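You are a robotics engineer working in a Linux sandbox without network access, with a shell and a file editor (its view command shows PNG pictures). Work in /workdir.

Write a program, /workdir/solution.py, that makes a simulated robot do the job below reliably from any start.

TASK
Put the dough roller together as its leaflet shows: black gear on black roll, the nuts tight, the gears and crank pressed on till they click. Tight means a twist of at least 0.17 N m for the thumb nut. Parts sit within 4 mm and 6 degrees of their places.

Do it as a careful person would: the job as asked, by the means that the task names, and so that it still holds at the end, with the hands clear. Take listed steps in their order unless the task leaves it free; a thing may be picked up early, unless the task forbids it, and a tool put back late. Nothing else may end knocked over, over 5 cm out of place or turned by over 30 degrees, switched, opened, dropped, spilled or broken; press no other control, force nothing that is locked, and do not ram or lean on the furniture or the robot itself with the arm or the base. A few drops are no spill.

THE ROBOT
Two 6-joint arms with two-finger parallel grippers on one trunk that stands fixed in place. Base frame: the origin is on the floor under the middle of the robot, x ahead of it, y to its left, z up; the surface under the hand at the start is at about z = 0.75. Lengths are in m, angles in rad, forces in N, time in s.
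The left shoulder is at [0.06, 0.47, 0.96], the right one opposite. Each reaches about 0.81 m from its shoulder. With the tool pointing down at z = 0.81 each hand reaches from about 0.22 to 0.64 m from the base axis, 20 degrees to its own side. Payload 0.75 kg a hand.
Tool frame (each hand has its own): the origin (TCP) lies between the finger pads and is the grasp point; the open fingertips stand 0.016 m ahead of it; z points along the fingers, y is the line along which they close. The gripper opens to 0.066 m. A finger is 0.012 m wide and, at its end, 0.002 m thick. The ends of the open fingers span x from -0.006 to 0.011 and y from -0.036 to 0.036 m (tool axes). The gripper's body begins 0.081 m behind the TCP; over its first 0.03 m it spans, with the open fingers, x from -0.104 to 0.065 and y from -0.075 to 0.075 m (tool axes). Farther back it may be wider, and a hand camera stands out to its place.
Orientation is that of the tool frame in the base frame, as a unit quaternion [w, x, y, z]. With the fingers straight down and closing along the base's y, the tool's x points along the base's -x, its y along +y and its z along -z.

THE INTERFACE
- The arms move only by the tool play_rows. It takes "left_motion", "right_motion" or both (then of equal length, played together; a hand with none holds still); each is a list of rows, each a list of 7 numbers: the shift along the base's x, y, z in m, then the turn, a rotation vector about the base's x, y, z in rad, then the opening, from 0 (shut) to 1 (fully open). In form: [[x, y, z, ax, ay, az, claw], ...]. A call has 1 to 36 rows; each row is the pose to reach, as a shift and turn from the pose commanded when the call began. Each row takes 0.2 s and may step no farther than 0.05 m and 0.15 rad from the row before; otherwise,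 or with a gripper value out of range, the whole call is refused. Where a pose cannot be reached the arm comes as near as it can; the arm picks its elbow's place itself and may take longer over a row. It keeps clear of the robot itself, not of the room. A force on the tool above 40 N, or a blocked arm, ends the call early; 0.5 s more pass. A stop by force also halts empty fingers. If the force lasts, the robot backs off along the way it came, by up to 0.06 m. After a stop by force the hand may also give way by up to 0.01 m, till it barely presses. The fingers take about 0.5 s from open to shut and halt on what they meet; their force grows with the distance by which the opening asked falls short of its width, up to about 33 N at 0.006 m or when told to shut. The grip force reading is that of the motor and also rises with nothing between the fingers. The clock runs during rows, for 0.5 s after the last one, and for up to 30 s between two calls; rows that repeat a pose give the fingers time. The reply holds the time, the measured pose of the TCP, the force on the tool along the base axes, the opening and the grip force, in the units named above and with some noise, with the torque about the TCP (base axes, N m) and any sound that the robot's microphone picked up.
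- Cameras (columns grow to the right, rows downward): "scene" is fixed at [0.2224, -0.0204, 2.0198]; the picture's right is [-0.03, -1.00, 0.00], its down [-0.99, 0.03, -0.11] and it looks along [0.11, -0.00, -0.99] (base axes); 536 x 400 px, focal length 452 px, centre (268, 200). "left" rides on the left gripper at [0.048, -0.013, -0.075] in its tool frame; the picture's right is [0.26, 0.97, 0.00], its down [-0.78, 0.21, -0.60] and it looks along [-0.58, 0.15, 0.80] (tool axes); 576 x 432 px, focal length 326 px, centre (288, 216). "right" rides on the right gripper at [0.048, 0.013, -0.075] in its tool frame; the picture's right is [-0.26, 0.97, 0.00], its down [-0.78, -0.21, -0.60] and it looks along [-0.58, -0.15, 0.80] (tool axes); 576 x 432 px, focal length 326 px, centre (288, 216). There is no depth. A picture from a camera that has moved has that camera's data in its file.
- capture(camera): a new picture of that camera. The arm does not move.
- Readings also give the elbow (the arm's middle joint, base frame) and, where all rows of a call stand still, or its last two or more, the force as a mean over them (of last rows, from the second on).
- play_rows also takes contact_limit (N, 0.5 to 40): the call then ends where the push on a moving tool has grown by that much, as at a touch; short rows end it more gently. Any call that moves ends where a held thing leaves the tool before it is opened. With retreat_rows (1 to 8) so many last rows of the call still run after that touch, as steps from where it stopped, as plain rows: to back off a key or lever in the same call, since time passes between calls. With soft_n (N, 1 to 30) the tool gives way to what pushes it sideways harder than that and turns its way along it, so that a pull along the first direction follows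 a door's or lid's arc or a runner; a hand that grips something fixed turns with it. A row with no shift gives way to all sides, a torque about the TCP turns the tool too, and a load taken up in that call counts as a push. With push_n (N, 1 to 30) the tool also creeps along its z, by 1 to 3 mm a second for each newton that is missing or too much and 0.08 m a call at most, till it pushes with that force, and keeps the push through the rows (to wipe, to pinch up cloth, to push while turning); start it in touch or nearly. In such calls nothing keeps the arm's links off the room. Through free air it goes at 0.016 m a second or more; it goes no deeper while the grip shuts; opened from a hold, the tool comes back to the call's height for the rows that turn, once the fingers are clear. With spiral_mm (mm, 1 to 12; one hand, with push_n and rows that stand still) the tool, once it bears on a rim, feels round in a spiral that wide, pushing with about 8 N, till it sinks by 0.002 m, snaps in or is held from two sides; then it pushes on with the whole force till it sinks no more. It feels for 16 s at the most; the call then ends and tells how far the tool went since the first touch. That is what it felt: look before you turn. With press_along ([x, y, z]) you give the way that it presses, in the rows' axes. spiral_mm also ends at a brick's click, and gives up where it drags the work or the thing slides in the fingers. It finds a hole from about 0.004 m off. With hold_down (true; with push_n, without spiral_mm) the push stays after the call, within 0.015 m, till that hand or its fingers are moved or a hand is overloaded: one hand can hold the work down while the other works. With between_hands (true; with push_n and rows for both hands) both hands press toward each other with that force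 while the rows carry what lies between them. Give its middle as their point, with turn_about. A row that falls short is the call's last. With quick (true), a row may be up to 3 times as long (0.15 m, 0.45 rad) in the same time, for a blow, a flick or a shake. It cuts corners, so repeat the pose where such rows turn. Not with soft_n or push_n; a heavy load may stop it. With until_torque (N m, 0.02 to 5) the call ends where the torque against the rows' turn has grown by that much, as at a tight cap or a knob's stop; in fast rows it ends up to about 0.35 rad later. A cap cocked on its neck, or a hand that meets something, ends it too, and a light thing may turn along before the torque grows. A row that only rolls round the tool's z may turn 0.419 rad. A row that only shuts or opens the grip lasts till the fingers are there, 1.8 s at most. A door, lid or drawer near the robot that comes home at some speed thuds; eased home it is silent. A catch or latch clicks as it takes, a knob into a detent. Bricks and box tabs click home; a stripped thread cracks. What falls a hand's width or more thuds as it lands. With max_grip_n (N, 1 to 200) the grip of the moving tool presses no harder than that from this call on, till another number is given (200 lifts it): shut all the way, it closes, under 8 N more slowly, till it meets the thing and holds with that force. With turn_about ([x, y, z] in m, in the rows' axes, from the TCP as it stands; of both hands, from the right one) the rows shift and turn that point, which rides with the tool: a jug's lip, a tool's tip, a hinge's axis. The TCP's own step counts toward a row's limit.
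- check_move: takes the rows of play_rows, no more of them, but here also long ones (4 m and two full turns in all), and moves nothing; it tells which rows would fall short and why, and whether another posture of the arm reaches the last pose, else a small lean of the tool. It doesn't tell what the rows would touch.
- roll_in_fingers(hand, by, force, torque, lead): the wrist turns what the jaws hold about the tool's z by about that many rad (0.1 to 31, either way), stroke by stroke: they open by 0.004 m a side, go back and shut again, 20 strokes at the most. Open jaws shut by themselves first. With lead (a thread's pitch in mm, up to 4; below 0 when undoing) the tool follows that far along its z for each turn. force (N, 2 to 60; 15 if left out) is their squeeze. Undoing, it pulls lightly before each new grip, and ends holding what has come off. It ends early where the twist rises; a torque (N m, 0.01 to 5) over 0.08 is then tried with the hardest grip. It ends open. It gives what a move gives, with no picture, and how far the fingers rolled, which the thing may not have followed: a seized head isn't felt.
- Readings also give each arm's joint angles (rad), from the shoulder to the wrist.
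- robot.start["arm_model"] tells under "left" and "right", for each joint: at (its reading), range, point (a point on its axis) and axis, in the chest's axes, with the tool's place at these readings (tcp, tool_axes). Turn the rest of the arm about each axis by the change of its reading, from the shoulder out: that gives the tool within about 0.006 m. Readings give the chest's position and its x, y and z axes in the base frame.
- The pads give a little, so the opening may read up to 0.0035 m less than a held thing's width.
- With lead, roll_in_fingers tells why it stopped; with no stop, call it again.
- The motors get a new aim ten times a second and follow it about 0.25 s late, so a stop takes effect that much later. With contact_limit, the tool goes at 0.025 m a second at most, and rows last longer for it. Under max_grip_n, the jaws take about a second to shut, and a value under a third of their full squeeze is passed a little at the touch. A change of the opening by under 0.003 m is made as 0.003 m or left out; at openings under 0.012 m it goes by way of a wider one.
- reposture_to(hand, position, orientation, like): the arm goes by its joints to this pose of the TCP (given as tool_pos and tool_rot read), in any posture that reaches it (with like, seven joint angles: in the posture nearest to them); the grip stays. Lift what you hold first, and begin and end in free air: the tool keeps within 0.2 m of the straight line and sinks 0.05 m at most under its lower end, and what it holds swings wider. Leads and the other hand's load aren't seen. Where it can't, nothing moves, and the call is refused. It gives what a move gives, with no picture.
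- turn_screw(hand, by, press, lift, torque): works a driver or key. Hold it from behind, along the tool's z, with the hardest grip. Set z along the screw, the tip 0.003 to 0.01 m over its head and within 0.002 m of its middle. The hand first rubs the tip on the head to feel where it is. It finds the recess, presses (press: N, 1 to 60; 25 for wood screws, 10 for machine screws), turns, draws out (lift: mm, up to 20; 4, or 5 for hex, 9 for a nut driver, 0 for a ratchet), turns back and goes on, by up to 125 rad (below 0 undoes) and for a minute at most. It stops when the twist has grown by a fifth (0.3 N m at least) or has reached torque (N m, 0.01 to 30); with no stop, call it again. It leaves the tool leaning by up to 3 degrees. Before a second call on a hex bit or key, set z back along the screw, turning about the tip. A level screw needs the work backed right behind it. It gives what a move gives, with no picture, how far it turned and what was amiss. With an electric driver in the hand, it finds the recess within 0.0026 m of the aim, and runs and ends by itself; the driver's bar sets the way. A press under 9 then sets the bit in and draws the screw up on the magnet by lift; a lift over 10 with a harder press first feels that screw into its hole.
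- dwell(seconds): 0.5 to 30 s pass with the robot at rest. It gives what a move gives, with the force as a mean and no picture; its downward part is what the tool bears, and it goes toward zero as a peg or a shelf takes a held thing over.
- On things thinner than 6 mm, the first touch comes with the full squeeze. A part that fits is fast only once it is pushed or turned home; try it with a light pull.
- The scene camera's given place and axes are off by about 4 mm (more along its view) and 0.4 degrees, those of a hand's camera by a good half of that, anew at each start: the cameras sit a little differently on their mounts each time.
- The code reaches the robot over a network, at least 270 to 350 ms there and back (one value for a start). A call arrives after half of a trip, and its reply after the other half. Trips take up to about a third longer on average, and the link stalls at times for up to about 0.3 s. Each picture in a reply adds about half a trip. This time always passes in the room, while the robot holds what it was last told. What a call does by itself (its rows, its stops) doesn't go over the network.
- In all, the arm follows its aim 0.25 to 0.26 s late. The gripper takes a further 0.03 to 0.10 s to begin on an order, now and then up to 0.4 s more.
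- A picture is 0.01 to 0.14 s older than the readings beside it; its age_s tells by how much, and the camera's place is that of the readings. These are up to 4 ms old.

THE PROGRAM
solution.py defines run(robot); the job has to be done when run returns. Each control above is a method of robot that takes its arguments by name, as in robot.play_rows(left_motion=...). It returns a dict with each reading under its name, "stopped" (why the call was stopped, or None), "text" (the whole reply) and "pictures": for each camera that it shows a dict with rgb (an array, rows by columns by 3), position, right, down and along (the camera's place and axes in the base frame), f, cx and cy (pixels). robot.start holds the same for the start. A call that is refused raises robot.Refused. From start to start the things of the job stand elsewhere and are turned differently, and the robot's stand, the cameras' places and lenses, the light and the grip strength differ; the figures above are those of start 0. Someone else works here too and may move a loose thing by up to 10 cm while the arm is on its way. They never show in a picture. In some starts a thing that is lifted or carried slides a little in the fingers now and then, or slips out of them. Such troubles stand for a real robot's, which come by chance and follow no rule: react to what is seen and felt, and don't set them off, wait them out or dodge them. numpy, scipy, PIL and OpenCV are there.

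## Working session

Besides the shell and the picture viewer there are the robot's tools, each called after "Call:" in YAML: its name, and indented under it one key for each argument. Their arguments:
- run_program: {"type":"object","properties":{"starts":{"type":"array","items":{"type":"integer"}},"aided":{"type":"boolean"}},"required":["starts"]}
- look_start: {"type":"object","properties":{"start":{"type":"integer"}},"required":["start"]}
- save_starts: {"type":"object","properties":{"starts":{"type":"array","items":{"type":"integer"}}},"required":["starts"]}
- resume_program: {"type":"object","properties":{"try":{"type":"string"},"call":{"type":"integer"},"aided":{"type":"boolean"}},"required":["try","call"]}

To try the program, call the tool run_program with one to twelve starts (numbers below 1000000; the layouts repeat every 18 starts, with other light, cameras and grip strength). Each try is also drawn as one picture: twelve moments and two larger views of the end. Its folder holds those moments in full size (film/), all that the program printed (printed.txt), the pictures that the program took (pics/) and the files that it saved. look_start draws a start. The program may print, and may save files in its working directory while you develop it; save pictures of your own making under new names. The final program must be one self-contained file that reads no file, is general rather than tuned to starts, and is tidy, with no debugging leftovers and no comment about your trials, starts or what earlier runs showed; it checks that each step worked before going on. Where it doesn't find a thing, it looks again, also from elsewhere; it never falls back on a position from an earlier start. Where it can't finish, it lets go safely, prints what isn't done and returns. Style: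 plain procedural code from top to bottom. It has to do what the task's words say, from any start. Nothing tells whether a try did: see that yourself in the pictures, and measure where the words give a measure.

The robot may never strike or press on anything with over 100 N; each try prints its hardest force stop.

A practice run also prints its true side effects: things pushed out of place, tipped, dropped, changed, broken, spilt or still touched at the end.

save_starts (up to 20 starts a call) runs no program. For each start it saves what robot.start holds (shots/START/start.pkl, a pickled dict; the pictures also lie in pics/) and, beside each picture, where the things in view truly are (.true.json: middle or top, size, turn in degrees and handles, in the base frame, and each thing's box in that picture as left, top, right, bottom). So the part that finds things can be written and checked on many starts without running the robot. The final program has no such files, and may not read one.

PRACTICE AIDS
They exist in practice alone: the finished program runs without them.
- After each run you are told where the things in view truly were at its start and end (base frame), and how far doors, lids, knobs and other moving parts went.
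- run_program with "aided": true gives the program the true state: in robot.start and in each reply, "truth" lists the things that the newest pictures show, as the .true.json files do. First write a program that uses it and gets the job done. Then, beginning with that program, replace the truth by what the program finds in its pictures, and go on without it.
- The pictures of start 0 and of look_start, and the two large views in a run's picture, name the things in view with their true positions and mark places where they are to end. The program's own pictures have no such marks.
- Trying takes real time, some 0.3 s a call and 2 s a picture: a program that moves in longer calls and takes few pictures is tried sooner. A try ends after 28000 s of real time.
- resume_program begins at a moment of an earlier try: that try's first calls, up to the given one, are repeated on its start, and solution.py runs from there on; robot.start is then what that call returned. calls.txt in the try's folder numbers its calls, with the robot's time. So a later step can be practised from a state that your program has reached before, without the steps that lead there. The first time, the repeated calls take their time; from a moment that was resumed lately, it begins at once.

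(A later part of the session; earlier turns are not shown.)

View /workdir/pics/m.png

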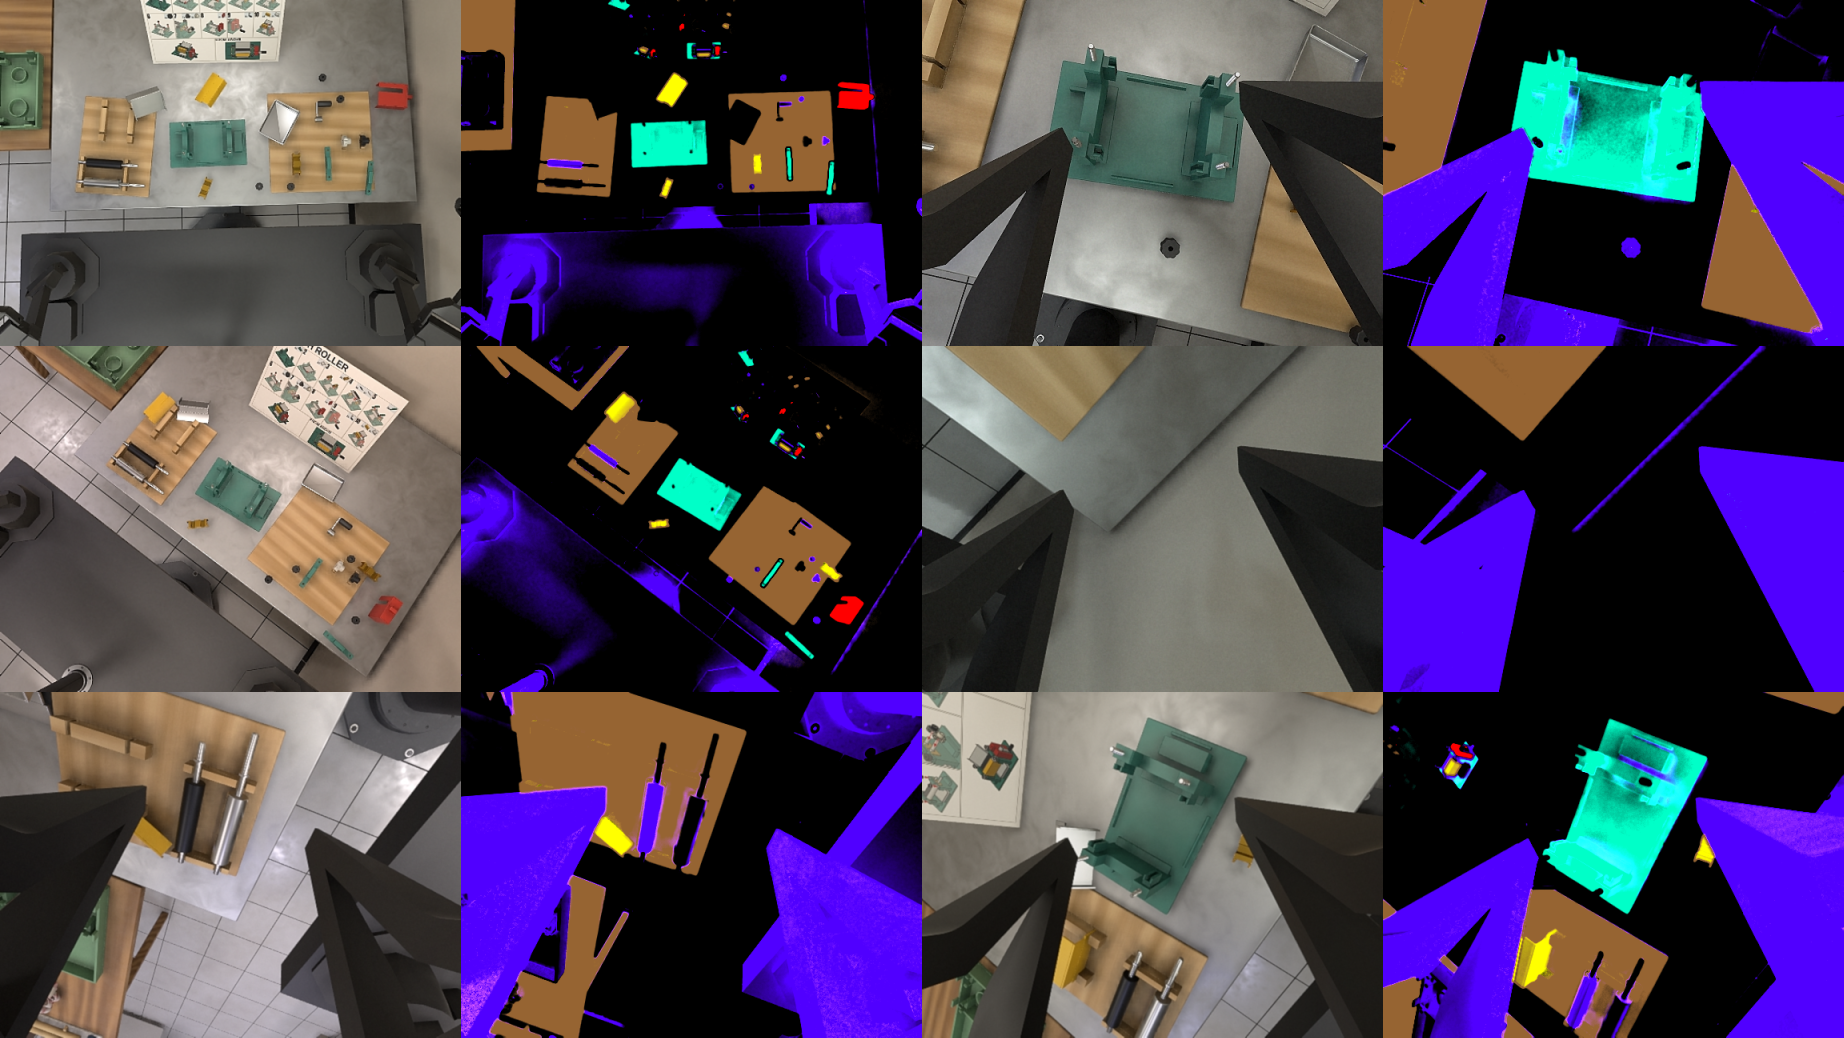

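```bash
cd /workdir; ls; ls src dev runs; cat src/10_geom.py
```

```text
dev
list_truth.py
list_truth2.py
pics
runs
shots
solution.py
src
start0
truth.txt
dev:
base0.py
c1.py
e1.py
f1.pkl
f1.py
f2.py
f3.pkl
f3.py
f4.py
f5.pkl
f5.py
g1.py
g2.py
g3.py
g4.py
g5.py
j1.py
j2.py
j3.py
j4.py
j5.py
j6.py
k0.py
k1.py
k2.py
kin.py
leaf.py
lg.py
mfit.py
mont.py
p0.py
p1.py
p2.py
p3.py
p4.py
p5.py
p6.py
p7.pkl
p7.py
p8.py
plot.py
s1.py
sv.py

runs:
002_start1
003_start0
004_start0
005_start0
006_start0
007_start15
008_start15
008_start2
009_start3
010_start0
011_start0
011_start1
011_start2
011_start3
011_start4
011_start5
011_start6
011_start7
011_start8

src:
10_geom.py
import numpy as np
import cv2
from scipy.spatial.transform import Rotation

MM = 0.001
EX, EY, EZ = np.eye(3)


# ---------------------------------------------------------------- poses (4 x 4 matrices)

def turn(vector):
    return cv2.Rodrigues(np.array(vector, float))[0]


def turn_vector(R):
    return Rotation.from_matrix(R).as_rotvec()


def pose(p=(0, 0, 0), R=np.eye(3)):
    T = np.eye(4)
    T[:3, :3], T[:3, 3] = R, p
    return T


def inv(T):
    return pose(-T[:3, :3].T @ T[:3, 3], T[:3, :3].T)


def apply(T, points):
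    return np.asarray(points) @ T[:3, :3].T + T[:3, 3]


def shifted(T, shift):
    return pose(T[:3, 3] + shift, T[:3, :3])


def nudged(T, step, about=None):
    """T shifted by step[:3] and turned by step[3:] (base axes) about a point, by default its origin."""
    about = T[:3, 3] if about is None else about
    R = turn(step[3:])
    return pose(about + step[:3] + R @ (T[:3, 3] - about), R @ T[:3, :3])


def difference(A, B):
    """The step that nudges B into A."""
    return np.r_[A[:3, 3] - B[:3, 3], turn_vector(A[:3, :3] @ B[:3, :3].T)]


def norm(v):
    return np.linalg.norm(v, axis=-1)


def unit(v):
    v = np.asarray(v, float)
    return v / np.maximum(norm(v), 1e-12)[..., None]


# ---------------------------------------------------------------- shapes: unions of convex solids, drawn in mm

def prism(axis, outline, start, end, end_outline=None):
    """A convex outline, given in the two other coordinates, drawn out along an axis."""
    ends = (outline, start), (outline if end_outline is None else end_outline, end)
    return np.array([np.insert(np.array(o, float), axis, level, axis=1) for o, level in ends]) * MM


def box(x0, x1, y0, y1, z0, z1):
    return prism(2, [(x0, y0), (x1, y0), (x1, y1), (x0, y1)], z0, z1)


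def circle(radius, centre=(0, 0), sides=24):
    a = (np.arange(sides) + 0.5) * 2 * np.pi / sides
    return np.c_[np.cos(a), np.sin(a)] * radius * (1 + (np.pi / sides) ** 2 / 3) + centre


def rod(axis, radius, start, end, centre=(0, 0), end_radius=None, sides=24):
    return prism(axis, circle(radius, centre, sides), start, end, circle(end_radius or radius, centre, sides))


def sheet(x0, x1, a, b, thickness):
    """A flat sheet along x whose middle line runs from a to b (y, z)."""
    a, b = np.array(a, float), np.array(b, float)
    n = unit([a[1] - b[1], b[0] - a[0]]) * thickness / 2
    return prism(0, [a - n, b - n, b + n, a + n], x0, x1)


def mirrored(solids, *axes):
    for axis in axes:
        solids = solids + [s * (1 - 2 * np.eye(3)[axis]) for s in solids]
    return solids


def faces_of(solid):
    """Outward planes (normal, offset) of a solid: its sides, then its two ends."""
    A, B = solid
    normals = np.cross(np.roll(A, -1, 0) - A + np.roll(B, -1, 0) - B, B - A)
    ends = [np.cross(E - E.mean(0), np.roll(E, -1, 0) - E.mean(0)).sum(0) for E in solid]
    normals, points = unit(np.vstack([normals * 1e6, np.array(ends) * 1e6])), np.vstack([A, A[0], B[0]])
    normals *= np.sign(np.sum(normals * (points - solid.mean((0, 1))), 1))[:, None]
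    return np.c_[normals, np.sum(normals * points, 1)]


def depth_outside(shape, points):
    """About how far points (in the shape's own axes) lie outside it; negative inside."""
    heights = points @ shape['planes'][:, :3].T - shape['planes'][:, 3]
    return np.maximum.reduceat(heights, shape['starts'], axis=1).min(1)


def make_shape(solids, spacing, holes=(), colours='steel'):
    """Planes, visible edge samples and surface samples of a union of solids.

    holes are (axis, radius, level, centre, facing): round openings that only show as outlines."""
    faces = [faces_of(s) for s in solids]
    colours = [colours] * len(solids) if isinstance(colours, str) else colours
    shape = dict(solids=solids, planes=np.vstack(faces), starts=np.cumsum([0] + [len(f) for f in faces[:-1]]))
    edges, skin = [], []
    for index, (solid, planes) in enumerate(zip(solids, faces)):
        n, corners = solid.shape[1], solid.reshape(-1, 3)
        for i in range(n):
            j = (i + 1) % n
            for a, b, f, g in ((i, j, i, n), (n + i, n + j, i, n + 1), (j, n + j, i, j)):
                length = norm(corners[b] - corners[a]) / (spacing * MM)
                count = int(length + (i * 0.618) % 1)
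                for t in (np.arange(count) + 0.5) / max(count, 1):
                    edges.append(np.r_[corners[a] + t * (corners[b] - corners[a]), unit(corners[b] - corners[a]),
                                       planes[f, :3], planes[g, :3], index, a, b, t])
            skin += [np.r_[p, planes[i, :3], index] for p in spread(corners[[i, j, n + j, n + i]], spacing)]
        for end in (0, 1):
            skin += [np.r_[p, planes[n + end, :3], index] for p in spread(solid[end], spacing)]
    edges, skin = np.array(edges), np.array(skin)
    u = edges[:, 6:9]
    v = np.cross(edges[:, 3:6], u)
    around = [edges[:, :3] + 0.3 * MM * (np.cos(a) * u + np.sin(a) * v) for a in (np.arange(24) + 0.3) * np.pi / 12]
    filled = np.sum([depth_outside(shape, p) < 0 for p in around], 0)
    smooth = np.sum(edges[:, 6:9] * edges[:, 9:12], 1) > 0.85
    keep = np.where(smooth, filled <= 12, (filled != 12) & (filled < 23))
    edges = np.c_[edges, np.where(smooth, 0, np.where(filled < 12, 1, 2))][keep]
    for axis, radius, level, centre, facing in holes:
        rim = rod(axis, radius, level, level, centre, sides=max(10, int(9 * radius / spacing)))[0]
        for p, t in zip(rim, unit(np.roll(rim, -1, 0) - np.roll(rim, 1, 0))):
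            edges = np.vstack([edges, np.r_[p, t, np.tile(np.eye(3)[axis] * facing, 2), -1, 0, 0, 0, 1]])
    skin = skin[depth_outside(shape, skin[:, :3] + 0.2 * MM * skin[:, 3:6]) > 0]
    corners = np.vstack([s.reshape(-1, 3) for s in solids])
    shape.update(edge=edges[:, :3], tangent=edges[:, 3:6], sides=edges[:, 6:12].reshape(-1, 2, 3), kind=edges[:, 16],
                 source=edges[:, 12:16], skin=skin[:, :3], normal=skin[:, 3:6], corners=corners,
                 colour=np.array(colours)[skin[:, 6].astype(int)], middle=(corners.min(0) + corners.max(0)) / 2)
    shape['radius'] = norm(corners - shape['middle']).max()
    return shape


def spread(polygon, spacing):
    """Evenly spread points in a convex polygon."""
    a, b, c = polygon[0], polygon[1:-1], polygon[2:]
    areas = np.cumsum(norm(np.cross(b - a, c - a))) / 2
    count = int(areas[-1] / (1.5 * spacing * MM) ** 2 + (polygon.sum() * 7919) % 1)
    k = np.arange(count) + 0.5
    share = k / max(count, 1) * areas[-1]
    which = np.searchsorted(areas, share)
    before = np.r_[0, areas][which]
    r, s = np.sqrt((k * 0.618034) % 1)[:, None], ((share - before) / (areas[which] - before + 1e-15))[:, None]
    return a + r * ((1 - s) * b[which] + s * c[which] - a)


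def hidden(shape, points, eye):
    """Whether the shape stands between each point and the eye (all in the shape's own axes)."""
    normals = shape['planes'][:, :3].T.astype(np.float32)
    rays = (eye - points).astype(np.float32) @ normals
    room = shape['planes'][:, 3].astype(np.float32) - 0.2 * MM - points.astype(np.float32) @ normals
    t = room / np.where(np.abs(rays) < 1e-9, 1e-9, rays)
    enter = np.maximum.reduceat(np.where(rays < -1e-9, t, 0), shape['starts'], axis=1)
    leave = np.minimum.reduceat(np.where(rays >= -1e-9, t, 1), shape['starts'], axis=1)
    return (np.maximum(enter, 0) < np.minimum(leave, 1)).any(1)


def visible_edges(shape, eye):
    """Indices of the edge samples seen from the eye, and which of them lie on an outline."""
    facing = np.einsum('nkj,nj->nk', shape['sides'], unit(eye - shape['edge'])) > 0
    outline = (facing[:, 0] != facing[:, 1]) & (shape['kind'] < 2)
    index = np.flatnonzero(outline | ((shape['kind'] > 0) & facing.any(1)))
    index = index[~hidden(shape, shape['edge'][index], eye)]
    return index, outline[index]
```

```bash
cd /workdir; cat dev/base0.py dev/sv.py dev/e1.py; cat dev/kin.py; cat dev/c1.py
```

```text
import numpy as np, json, pickle, os
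from scipy.spatial.transform import Rotation as Rot
from PIL import Image

def qmat(q):
    return Rot.from_quat([q[1], q[2], q[3], q[0]]).as_matrix()
def mquat(R):
    x, y, z, w = Rot.from_matrix(R).as_quat()
    return [float(w), float(x), float(y), float(z)]
def rv(v):
    return Rot.from_rotvec(v).as_matrix()
DOWN = np.diag([-1., 1., -1.])
CAM = {'left': (np.array([0.048, -0.013, -0.075]), np.array([[0.26, 0.97, 0], [-0.78, 0.21, -0.6], [-0.58, 0.15, 0.8]]).T),
       'right': (np.array([0.048, 0.013, -0.075]), np.array([[-0.26, 0.97, 0], [-0.78, -0.21, -0.6], [-0.58, -0.15, 0.8]]).T)}
S = {}
def init(robot):
    S['r'] = robot
    S['last'] = robot.start
    for h in ('left', 'right'):
        S[h] = [np.array(robot.start[h + '_tool_pos']), qmat(robot.start[h + '_tool_rot']), 1.0]
def pose(h):
    return np.array(S['last'][h + '_tool_pos']), qmat(S['last'][h + '_tool_rot'])
def goto(h, p, R=None, g=None, step=0.04, astep=0.13, hold=0, **kw):
    p0, R0, g0 = S[h]
    R = R0 if R is None else R
    g = g0 if g is None else g
    d = np.array(p) - p0
    w = Rot.from_matrix(R @ R0.T).as_rotvec()
    n = int(max(1, np.ceil(np.linalg.norm(d) / step), np.ceil(np.linalg.norm(w) / astep)))
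    rows = [[*map(float, d * k / n), *map(float, w * k / n), g] for k in range(1, n + 1)]
    rows += [rows[-1]] * hold
    r = S['r'].play_rows(**{h + '_motion': rows}, **kw)
    S[h] = [np.array(p, float), R, g]
    S['last'] = r
    return r
def brief(h):
    r = S['last']; p, R = pose(h)
    print(h, 't', r['clock'], 'err', np.round((p - S[h][0]) * 1000, 1), 'rot', np.round(np.degrees(Rot.from_matrix(R @ S[h][1].T).as_rotvec()), 1), 'F', r[h + '_contact_force'], 'T', r[h+'_torque'], 'w', r[h + '_gripper_width'], 'gf', r[h + '_grasp_force'], r['stopped'])

SIDE = {'left': -1.0, 'right': 1.0}
LO = np.array([-3.054, -1.815, 0.035, -3.054, -1.832, -3.054]); HI = np.array([3.054, 1.2217, 3.106, 3.054, 2.199, 3.054])
def rz(a): return rv([0, 0, a])
def ry(a): return rv([0, a, 0])
def rx(a): return rv([a, 0, 0])
def shoulder(h): return np.array([0.06, -0.47 * SIDE[h], 0.96])
def fk(h, q):
    s = SIDE[h]
    R = rz(s * q[0]) @ ry(q[1]); p = shoulder(h) + R @ [0.0595, 0, 0.3]
    R = R @ ry(q[2]); p = p + R @ [0, 0, 0.3]
    R = R @ rz(s * q[3]) @ ry(q[4]) @ rz(s * q[5])
    return p + R @ [0, 0, 0.1998], R
def ik(h, p, R, flip=False):
    s = SIDE[h]
    w = np.array(p) - R[:, 2] * 0.1998 - shoulder(h)
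    a, b = np.hypot(0.0595, 0.3), 0.3
    d = np.linalg.norm(w)
    if d >= a + b: return None
    yaw = np.arctan2(w[1], w[0]); off = np.arctan2(0.0595, 0.3)
    bend = np.arccos((d * d - a * a - b * b) / (2 * a * b))
    q2 = np.arctan2(np.hypot(w[0], w[1]), w[2]) - np.arctan2(b * np.sin(bend), a + b * np.cos(bend)) - off
    q3 = bend + off
    M = (rz(yaw) @ ry(q2 + q3)).T @ R
    k = -1 if flip else 1
    q5 = k * np.arccos(np.clip(M[2, 2], -1, 1)); q4 = np.arctan2(k * M[1, 2], k * M[0, 2]); q6 = np.arctan2(k * M[2, 1], -k * M[2, 0])
    q = np.array([s * yaw, q2, q3, s * q4, q5, s * q6])
    return q if np.all(q > LO) and np.all(q < HI) else None
def joints(h):
    q = S['last'][h + '_joint angles']; return np.array(q[:2] + q[3:])
def repost(h, p, R, q=None):
    q = ik(h, p, R) if q is None else q
    r = S['r'].reposture_to(hand=h, position=[float(x) for x in p], orientation=mquat(R), like=[float(x) for x in (*q[:2], 0, *q[2:])])
    S[h][0] = np.array(p, float); S[h][1] = R; S['last'] = r
    return r
def ortho(M):
    u, _, vt = np.linalg.svd(M); return u @ vt
def cam_of(h, p, R):
    return p + R @ CAM[h][0], R @ ortho(CAM[h][1])

LOG = []
def snap(h, tag=''):
    r = S['r'].capture(camera=h)
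    d = {k: v for k, v in S['last'].items() if k not in ('pictures', 'text', 'arm_model')}
    pic = r['pictures'][h]
    LOG.append(dict(cam=h, tag=tag, pic=pic, read=d, truth=r.get('truth'), cmd=[np.copy(x) for x in S[h]] if h in S else None))
    return pic
def dump():
    pickle.dump(LOG, open('log.pkl', 'wb'))
HULL = np.array([[x * (0.005 + (0.016 - z) * 0.25), y * (0.036 + (0.016 - z) * 0.1), z] for x in (-1, 1) for y in (-1, 1) for z in np.linspace(0.016, -0.08, 9)] + [[x, y, z] for x in np.linspace(-0.104, 0.065, 9) for y in np.linspace(-0.075, 0.075, 8) for z in (-0.08, -0.11, -0.16)])
OBST = []
def clearance(p, R):
    P = p + HULL @ R.T
    c = P[:, 2].min() - 0.76
    for o, yaw, half in OBST:
        d = np.abs((P - o) @ rz(yaw)) - half
        c = min(c, np.linalg.norm(np.maximum(d, 0), axis=1).min())
    return c
def look_pose(h, T, dist, az, el, zmin, uv=None, q0=None):
    uv = uv or ((275, 215) if h == 'left' else (301, 215))
    d = -np.array([np.cos(el) * np.cos(az), np.cos(el) * np.sin(az), np.sin(el)])
    c = np.array(T) - d * dist
    r = ortho(CAM[h][1]) @ np.array([(uv[0] - 288) / 326.3, (uv[1] - 216) / 326.3, 1]); r /= np.linalg.norm(r)
    R0 = Rot.align_vectors([d], [r])[0].as_matrix()
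    q0 = joints(h) if q0 is None else q0
    best = None
    for a in np.arange(0, 6.28, 0.1):
        R = rv(d * a) @ R0; p = c - R @ CAM[h][0]
        if clearance(p, R) < zmin: continue
        q = ik(h, p, R)
        if q is None or q[1] > 1.17 or q[2] < 0.3 or q[4] > 2.1: continue
        cost = np.sum((q - q0) ** 2 * [1, 1, 1, 1, 1, 0.1]) + 3 * (R[2, 2] + 1)
        if best is None or cost < best[0]: best = (cost, p, R, q)
    return best
def obstacles(truth):
    OBST.clear()
    for t in truth:
        c = np.array(t['centre']); yaw = np.radians(t['yaw'])
        if t['name'] == 'roller frame':
            for a in (-0.065, 0.065):
                OBST.append((c + rz(yaw) @ [a, 0, 0], yaw, np.array([0.018, 0.058, 0.057])))
        elif t['tilt'] == 0: OBST.append((c, yaw, np.array(t['size']) / 2))
        else:
            r = max(t['size']) / 2
            OBST.append((c, yaw, np.array([r, r, t['foot_top_z'][1] - c[2]])))
def rise(h):
    p, R = pose(h)
    for up in ([0, 0, 1], -R[:, 2] + [0, 0, 1], -R[:, 2]):
        up = np.array(up, float); up /= np.linalg.norm(up)
        if ik(h, p + up * 0.09, R) is not None:
            return p + up * 0.09
def survey(robot, h, name, T, views, zmin=0.022):
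    for dist, az, el in views:
        for d in (dist, dist + 0.02, dist + 0.04):
            b = look_pose(h, T, d, np.radians(az), np.radians(el), zmin)
            if b is not None: break
        if b is None: continue
        try:
            R = b[2]
            for up in ([0, 0, 1], -R[:, 2] + [0, 0, 1], -R[:, 2], None):
                if up is None: break
                up = np.array(up, float); up *= 0.11 / np.linalg.norm(up)
                if ik(h, b[1] + up, R) is not None: break
            if up is None: continue
            repost(h, b[1] + up, R)
            goto(h, b[1] + [0, 0, 0.008], R, step=0.025, hold=3)
        except robot.Refused as e:
            print('refused', name, e); continue
        snap(h, name)
        goto(h, b[1] + up, R)
ring = lambda d, el, n=8, o=0: [(d, a + o, el) for a in np.arange(n) * 360 / n]
REC = []
def rec(h, tag):
    REC.append(dict(tag=tag, h=h, cmd=[np.copy(x) for x in S[h]], read={k: v for k, v in S['last'].items() if k not in ('pictures', 'arm_model', 'truth', 'text')}))
def cands(h, T, dists, els, rng, n=1500):
    out = []
    r = ortho(CAM[h][1]) @ np.array([0, -0.2, 1]); r /= np.linalg.norm(r)
    for k in range(n):
        az, el, dist = rng.uniform(0, 6.28), np.radians(rng.uniform(*els)), rng.uniform(*dists)
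        d = -np.array([np.cos(el) * np.cos(az), np.cos(el) * np.sin(az), np.sin(el)])
        R = rv(d * rng.uniform(0, 6.28)) @ Rot.align_vectors([d], [r])[0].as_matrix()
        p = T - d * dist - R @ CAM[h][0]
        P = p + HULL @ R.T
        if P[:, 2].min() < 0.95 or P[:, 0].max() > 0.7 or P[:, 0].min() < 0.15: continue
        for flip in (False, True):
            q = ik(h, p, R, flip)
            if q is not None and abs(q[3]) < 1.5 and q[1] < 1.0 and q[2] > 0.45 and -1.2 < q[4] < 2.05 and abs(q[5]) < 2.9 and abs(q[4]) > 0.2: out.append(q)
    return np.array(out)
def run(robot):
    init(robot)
    tr = robot.start['truth']; rng = np.random.default_rng(0)
    F = np.array([t for t in tr if t['name'] == 'roller frame'][0]['centre'])
    LOG.append(dict(cam='start', tag='start', start={k: v for k, v in robot.start.items() if k != 'arm_model'}))
    try:
        repost('right', [0.2, -0.6, 1.15], DOWN)
        repost('left', [0.2, 0.6, 1.15], DOWN)
        snap('scene')
        for h in ('left', 'right'):
            s = -SIDE[h]
            Q = cands(h, F, (0.27, 0.36), (40, 89), rng); W = np.array([2, 2, 1.5, 1, 1.5, 0.5]); ch = [Q[np.argmin(((Q - joints(h)) ** 2 * W ** 2).sum(1))]]
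            for k in range(5): ch.append(Q[np.argmax(np.min([((Q - c) ** 2 * W ** 2).sum(1) for c in ch], 0))])
            todo = [('frame', q) for q in sorted(ch, key=lambda q: q[5])]
            spots = [(0.36, 0.12), (0.42, 0.36), (0.66, 0.4), (0.68, 0.15)] if h == 'left' else [(0.36, 0.12), (0.38, 0.35), (0.42, 0.58), (0.68, 0.58), (0.7, 0.35), (0.68, 0.12)]
            for x, y in spots:
                Q = cands(h, np.array([x, y * s, 0.76]), (0.36, 0.42), (60, 89), rng, 500)
                if len(Q): todo.append(('survey', Q[np.argmin(((Q - todo[-1][1]) ** 2 * W ** 2).sum(1))]))
            for tag, q in todo:
                try: repost(h, *fk(h, q), q)
                except robot.Refused as e:
                    print('refused', tag, q.round(2), str(e)[:100]); continue
                if ident_on(F):
                    rec(h, 'repost')
                    for sg in (1, -1):
                        sg = sg * rng.choice([-1, 1], 6) if sg == 1 else -last
                        last = sg
                        goto(h, *fk(h, q - sg * 0.07), step=0.02, astep=0.06, hold=1)
                        goto(h, *fk(h, q), step=0.02, astep=0.06, hold=3); rec(h, sg)
                else: goto(h, *fk(h, q), hold=1)
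                snap(h, tag)
            repost(h, [0.2, 0.6 * s, 1.15], DOWN)
    finally:
        dump(); pickle.dump(REC, open('rec.pkl', 'wb'))
def ident_on(F):
    return round(F[0] * 1000) % 3 == 0
from scipy.optimize import least_squares
SIDE={'left':-1.,'right':1.}
def chain(h,q):
    s=SIDE[h];p=np.array([0.06,-0.47*s,0.96]);R=np.eye(3);P=[];A=[]
    for a,ax,off in zip(q,(s*EZ,EY,EY,s*EZ,EY,s*EZ),([0,0,0],[0.0595,0,0.3],[0,0,0.2],[0,0,0.1],[0,0,0.1048],[0,0,0.095])):
        P.append(p);A.append(R@ax);R=R@turn(ax*a);p=p+R@off
    return pose(p,R),np.array(P),np.array(A)
def qof(l,h=None):
    q=l['read'][(h or l['cam'])+'_joint angles'];return np.array(q[:2]+q[3:])
def grav(h,q):
    T,P,A=chain(h,q)
    ms=[(1,0.8,P[1]*0.35+P[2]*0.65),(2,0.3,(P[2]+P[3])/2),(3,0.4,(P[3]+P[4])/2),(4,0.1,(P[4]+P[5])/2),(5,0.6,apply(T,[-0.01,0,-0.11]))]
    return np.array([sum(A[j]@np.cross(c-P[j],[0,0,-9.81*m]) for k,m,c in ms if k>=j) for j in range(6)])
def truecam(l,x,Tc):
    h=l['cam'];q=qof(l);g=grav(h,q)
    dq=x[:6]+x[6:12]*g+x[18:24]*np.tanh(g/0.05)
    T0=chain(h,q)[0];T1=chain(h,q+dq)[0]
    return T1@inv(T0)@Tc@pose(x[12:15],turn(x[15:18]))
KSIG=np.r_[[0.03]*6,[0.003,0.003,0.005,0.03,0.03,0.03],[0.002]*3,[0.004]*3,[0.005]*6]
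def fitkin(V,Ms,W,loss=1.0,ksig=KSIG):
    n=len(ksig)
    def res(x):
        Wn=nudged(W,x[2*n:]);out=[]
        for v,M in zip(V,Ms):
            k=0 if v['cam']=='left' else n
            P=inv(truecam(v['l'],x[k:k+n],v['T']))@Wn;o=apply(inv(M),[0,0,0.13])
            out.append(np.r_[(apply(P,o)-apply(M,o))/0.0005,turn_vector(P[:3,:3]@M[:3,:3].T)/0.003])
        return np.array(out)
    def f(x):
        r=res(x);r=r/np.sqrt(1+(r**2).mean(1,keepdims=True)/4)
        return np.r_[r.ravel(),x[:2*n]/np.tile(ksig,2),x[2*n:]/[0.0005,0.0005,0.0005,1e-4,1e-4,0.005]]
    r=least_squares(f,np.zeros(2*n+6),x_scale=0.01,max_nfev=15)
    return r.x[:n],r.x[n:2*n],nudged(W,r.x[2*n:]),res(r.x)
exec(open('/workdir/dev/mfit.py').read())
def soft(x,a,b): return np.clip((x-a)/(b-a),0,1)
def colours(rgb):
    im=cv2.GaussianBlur(rgb,(0,0),0.7).astype(np.float32)+3
    lg=np.log(im[::4,::4].reshape(-1,3));ch=lg-lg.mean(1,keepdims=True)
    cast=np.zeros(3)
    for r in (0.25,0.12,0.07):
        m=(norm(ch-cast)<r)&(lg.mean(1)>4.2);cast=np.median(ch[m],0)
    level=np.exp(np.median(lg[m].mean(1)))
    im=im/np.exp(cast).astype('f4')/level
    h,s,v=cv2.split(cv2.cvtColor(im.astype('f4'),cv2.COLOR_RGB2HSV))
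    hue=lambda c,w:soft(np.abs((h-c+180)%360-180),w*1.4,w*0.7)
    return dict(teal=hue(168,25)*soft(s,0.15,0.3),red=hue(2,14)*soft(s,0.35,0.5),yellow=hue(46,12)*soft(s,0.55,0.72),wood=hue(33,12)*soft(s,0.15,0.3)*soft(s,0.72,0.58),black=soft(v,0.65,0.45)*soft(s,0.45,0.3)),cast,level
PAL=dict(teal=(0,255,200),red=(255,0,0),yellow=(255,255,0),wood=(150,100,50),black=(80,0,255))
ims=[]
for n,i in ((0,1),(1,12),(5,1),(3,20),(6,9),(8,14)):
    l=load(f'runs/011_start{n}/log.pkl')[i];rgb=cv2.resize(l['pic']['rgb'],(576,432));c,cast,level=colours(rgb);print(cast,level)
    ims+=[rgb,np.clip(sum(c[k][...,None]*PAL[k] for k in c),0,255).astype(np.uint8)]
grid([cv2.resize(i,None,fx=0.8,fy=0.8,interpolation=cv2.INTER_AREA) for i in ims],cols=4)
print({tuple(pickle.load(open(f'shots/{n}/start.pkl','rb'))['chest position']) for n in range(18)})
```

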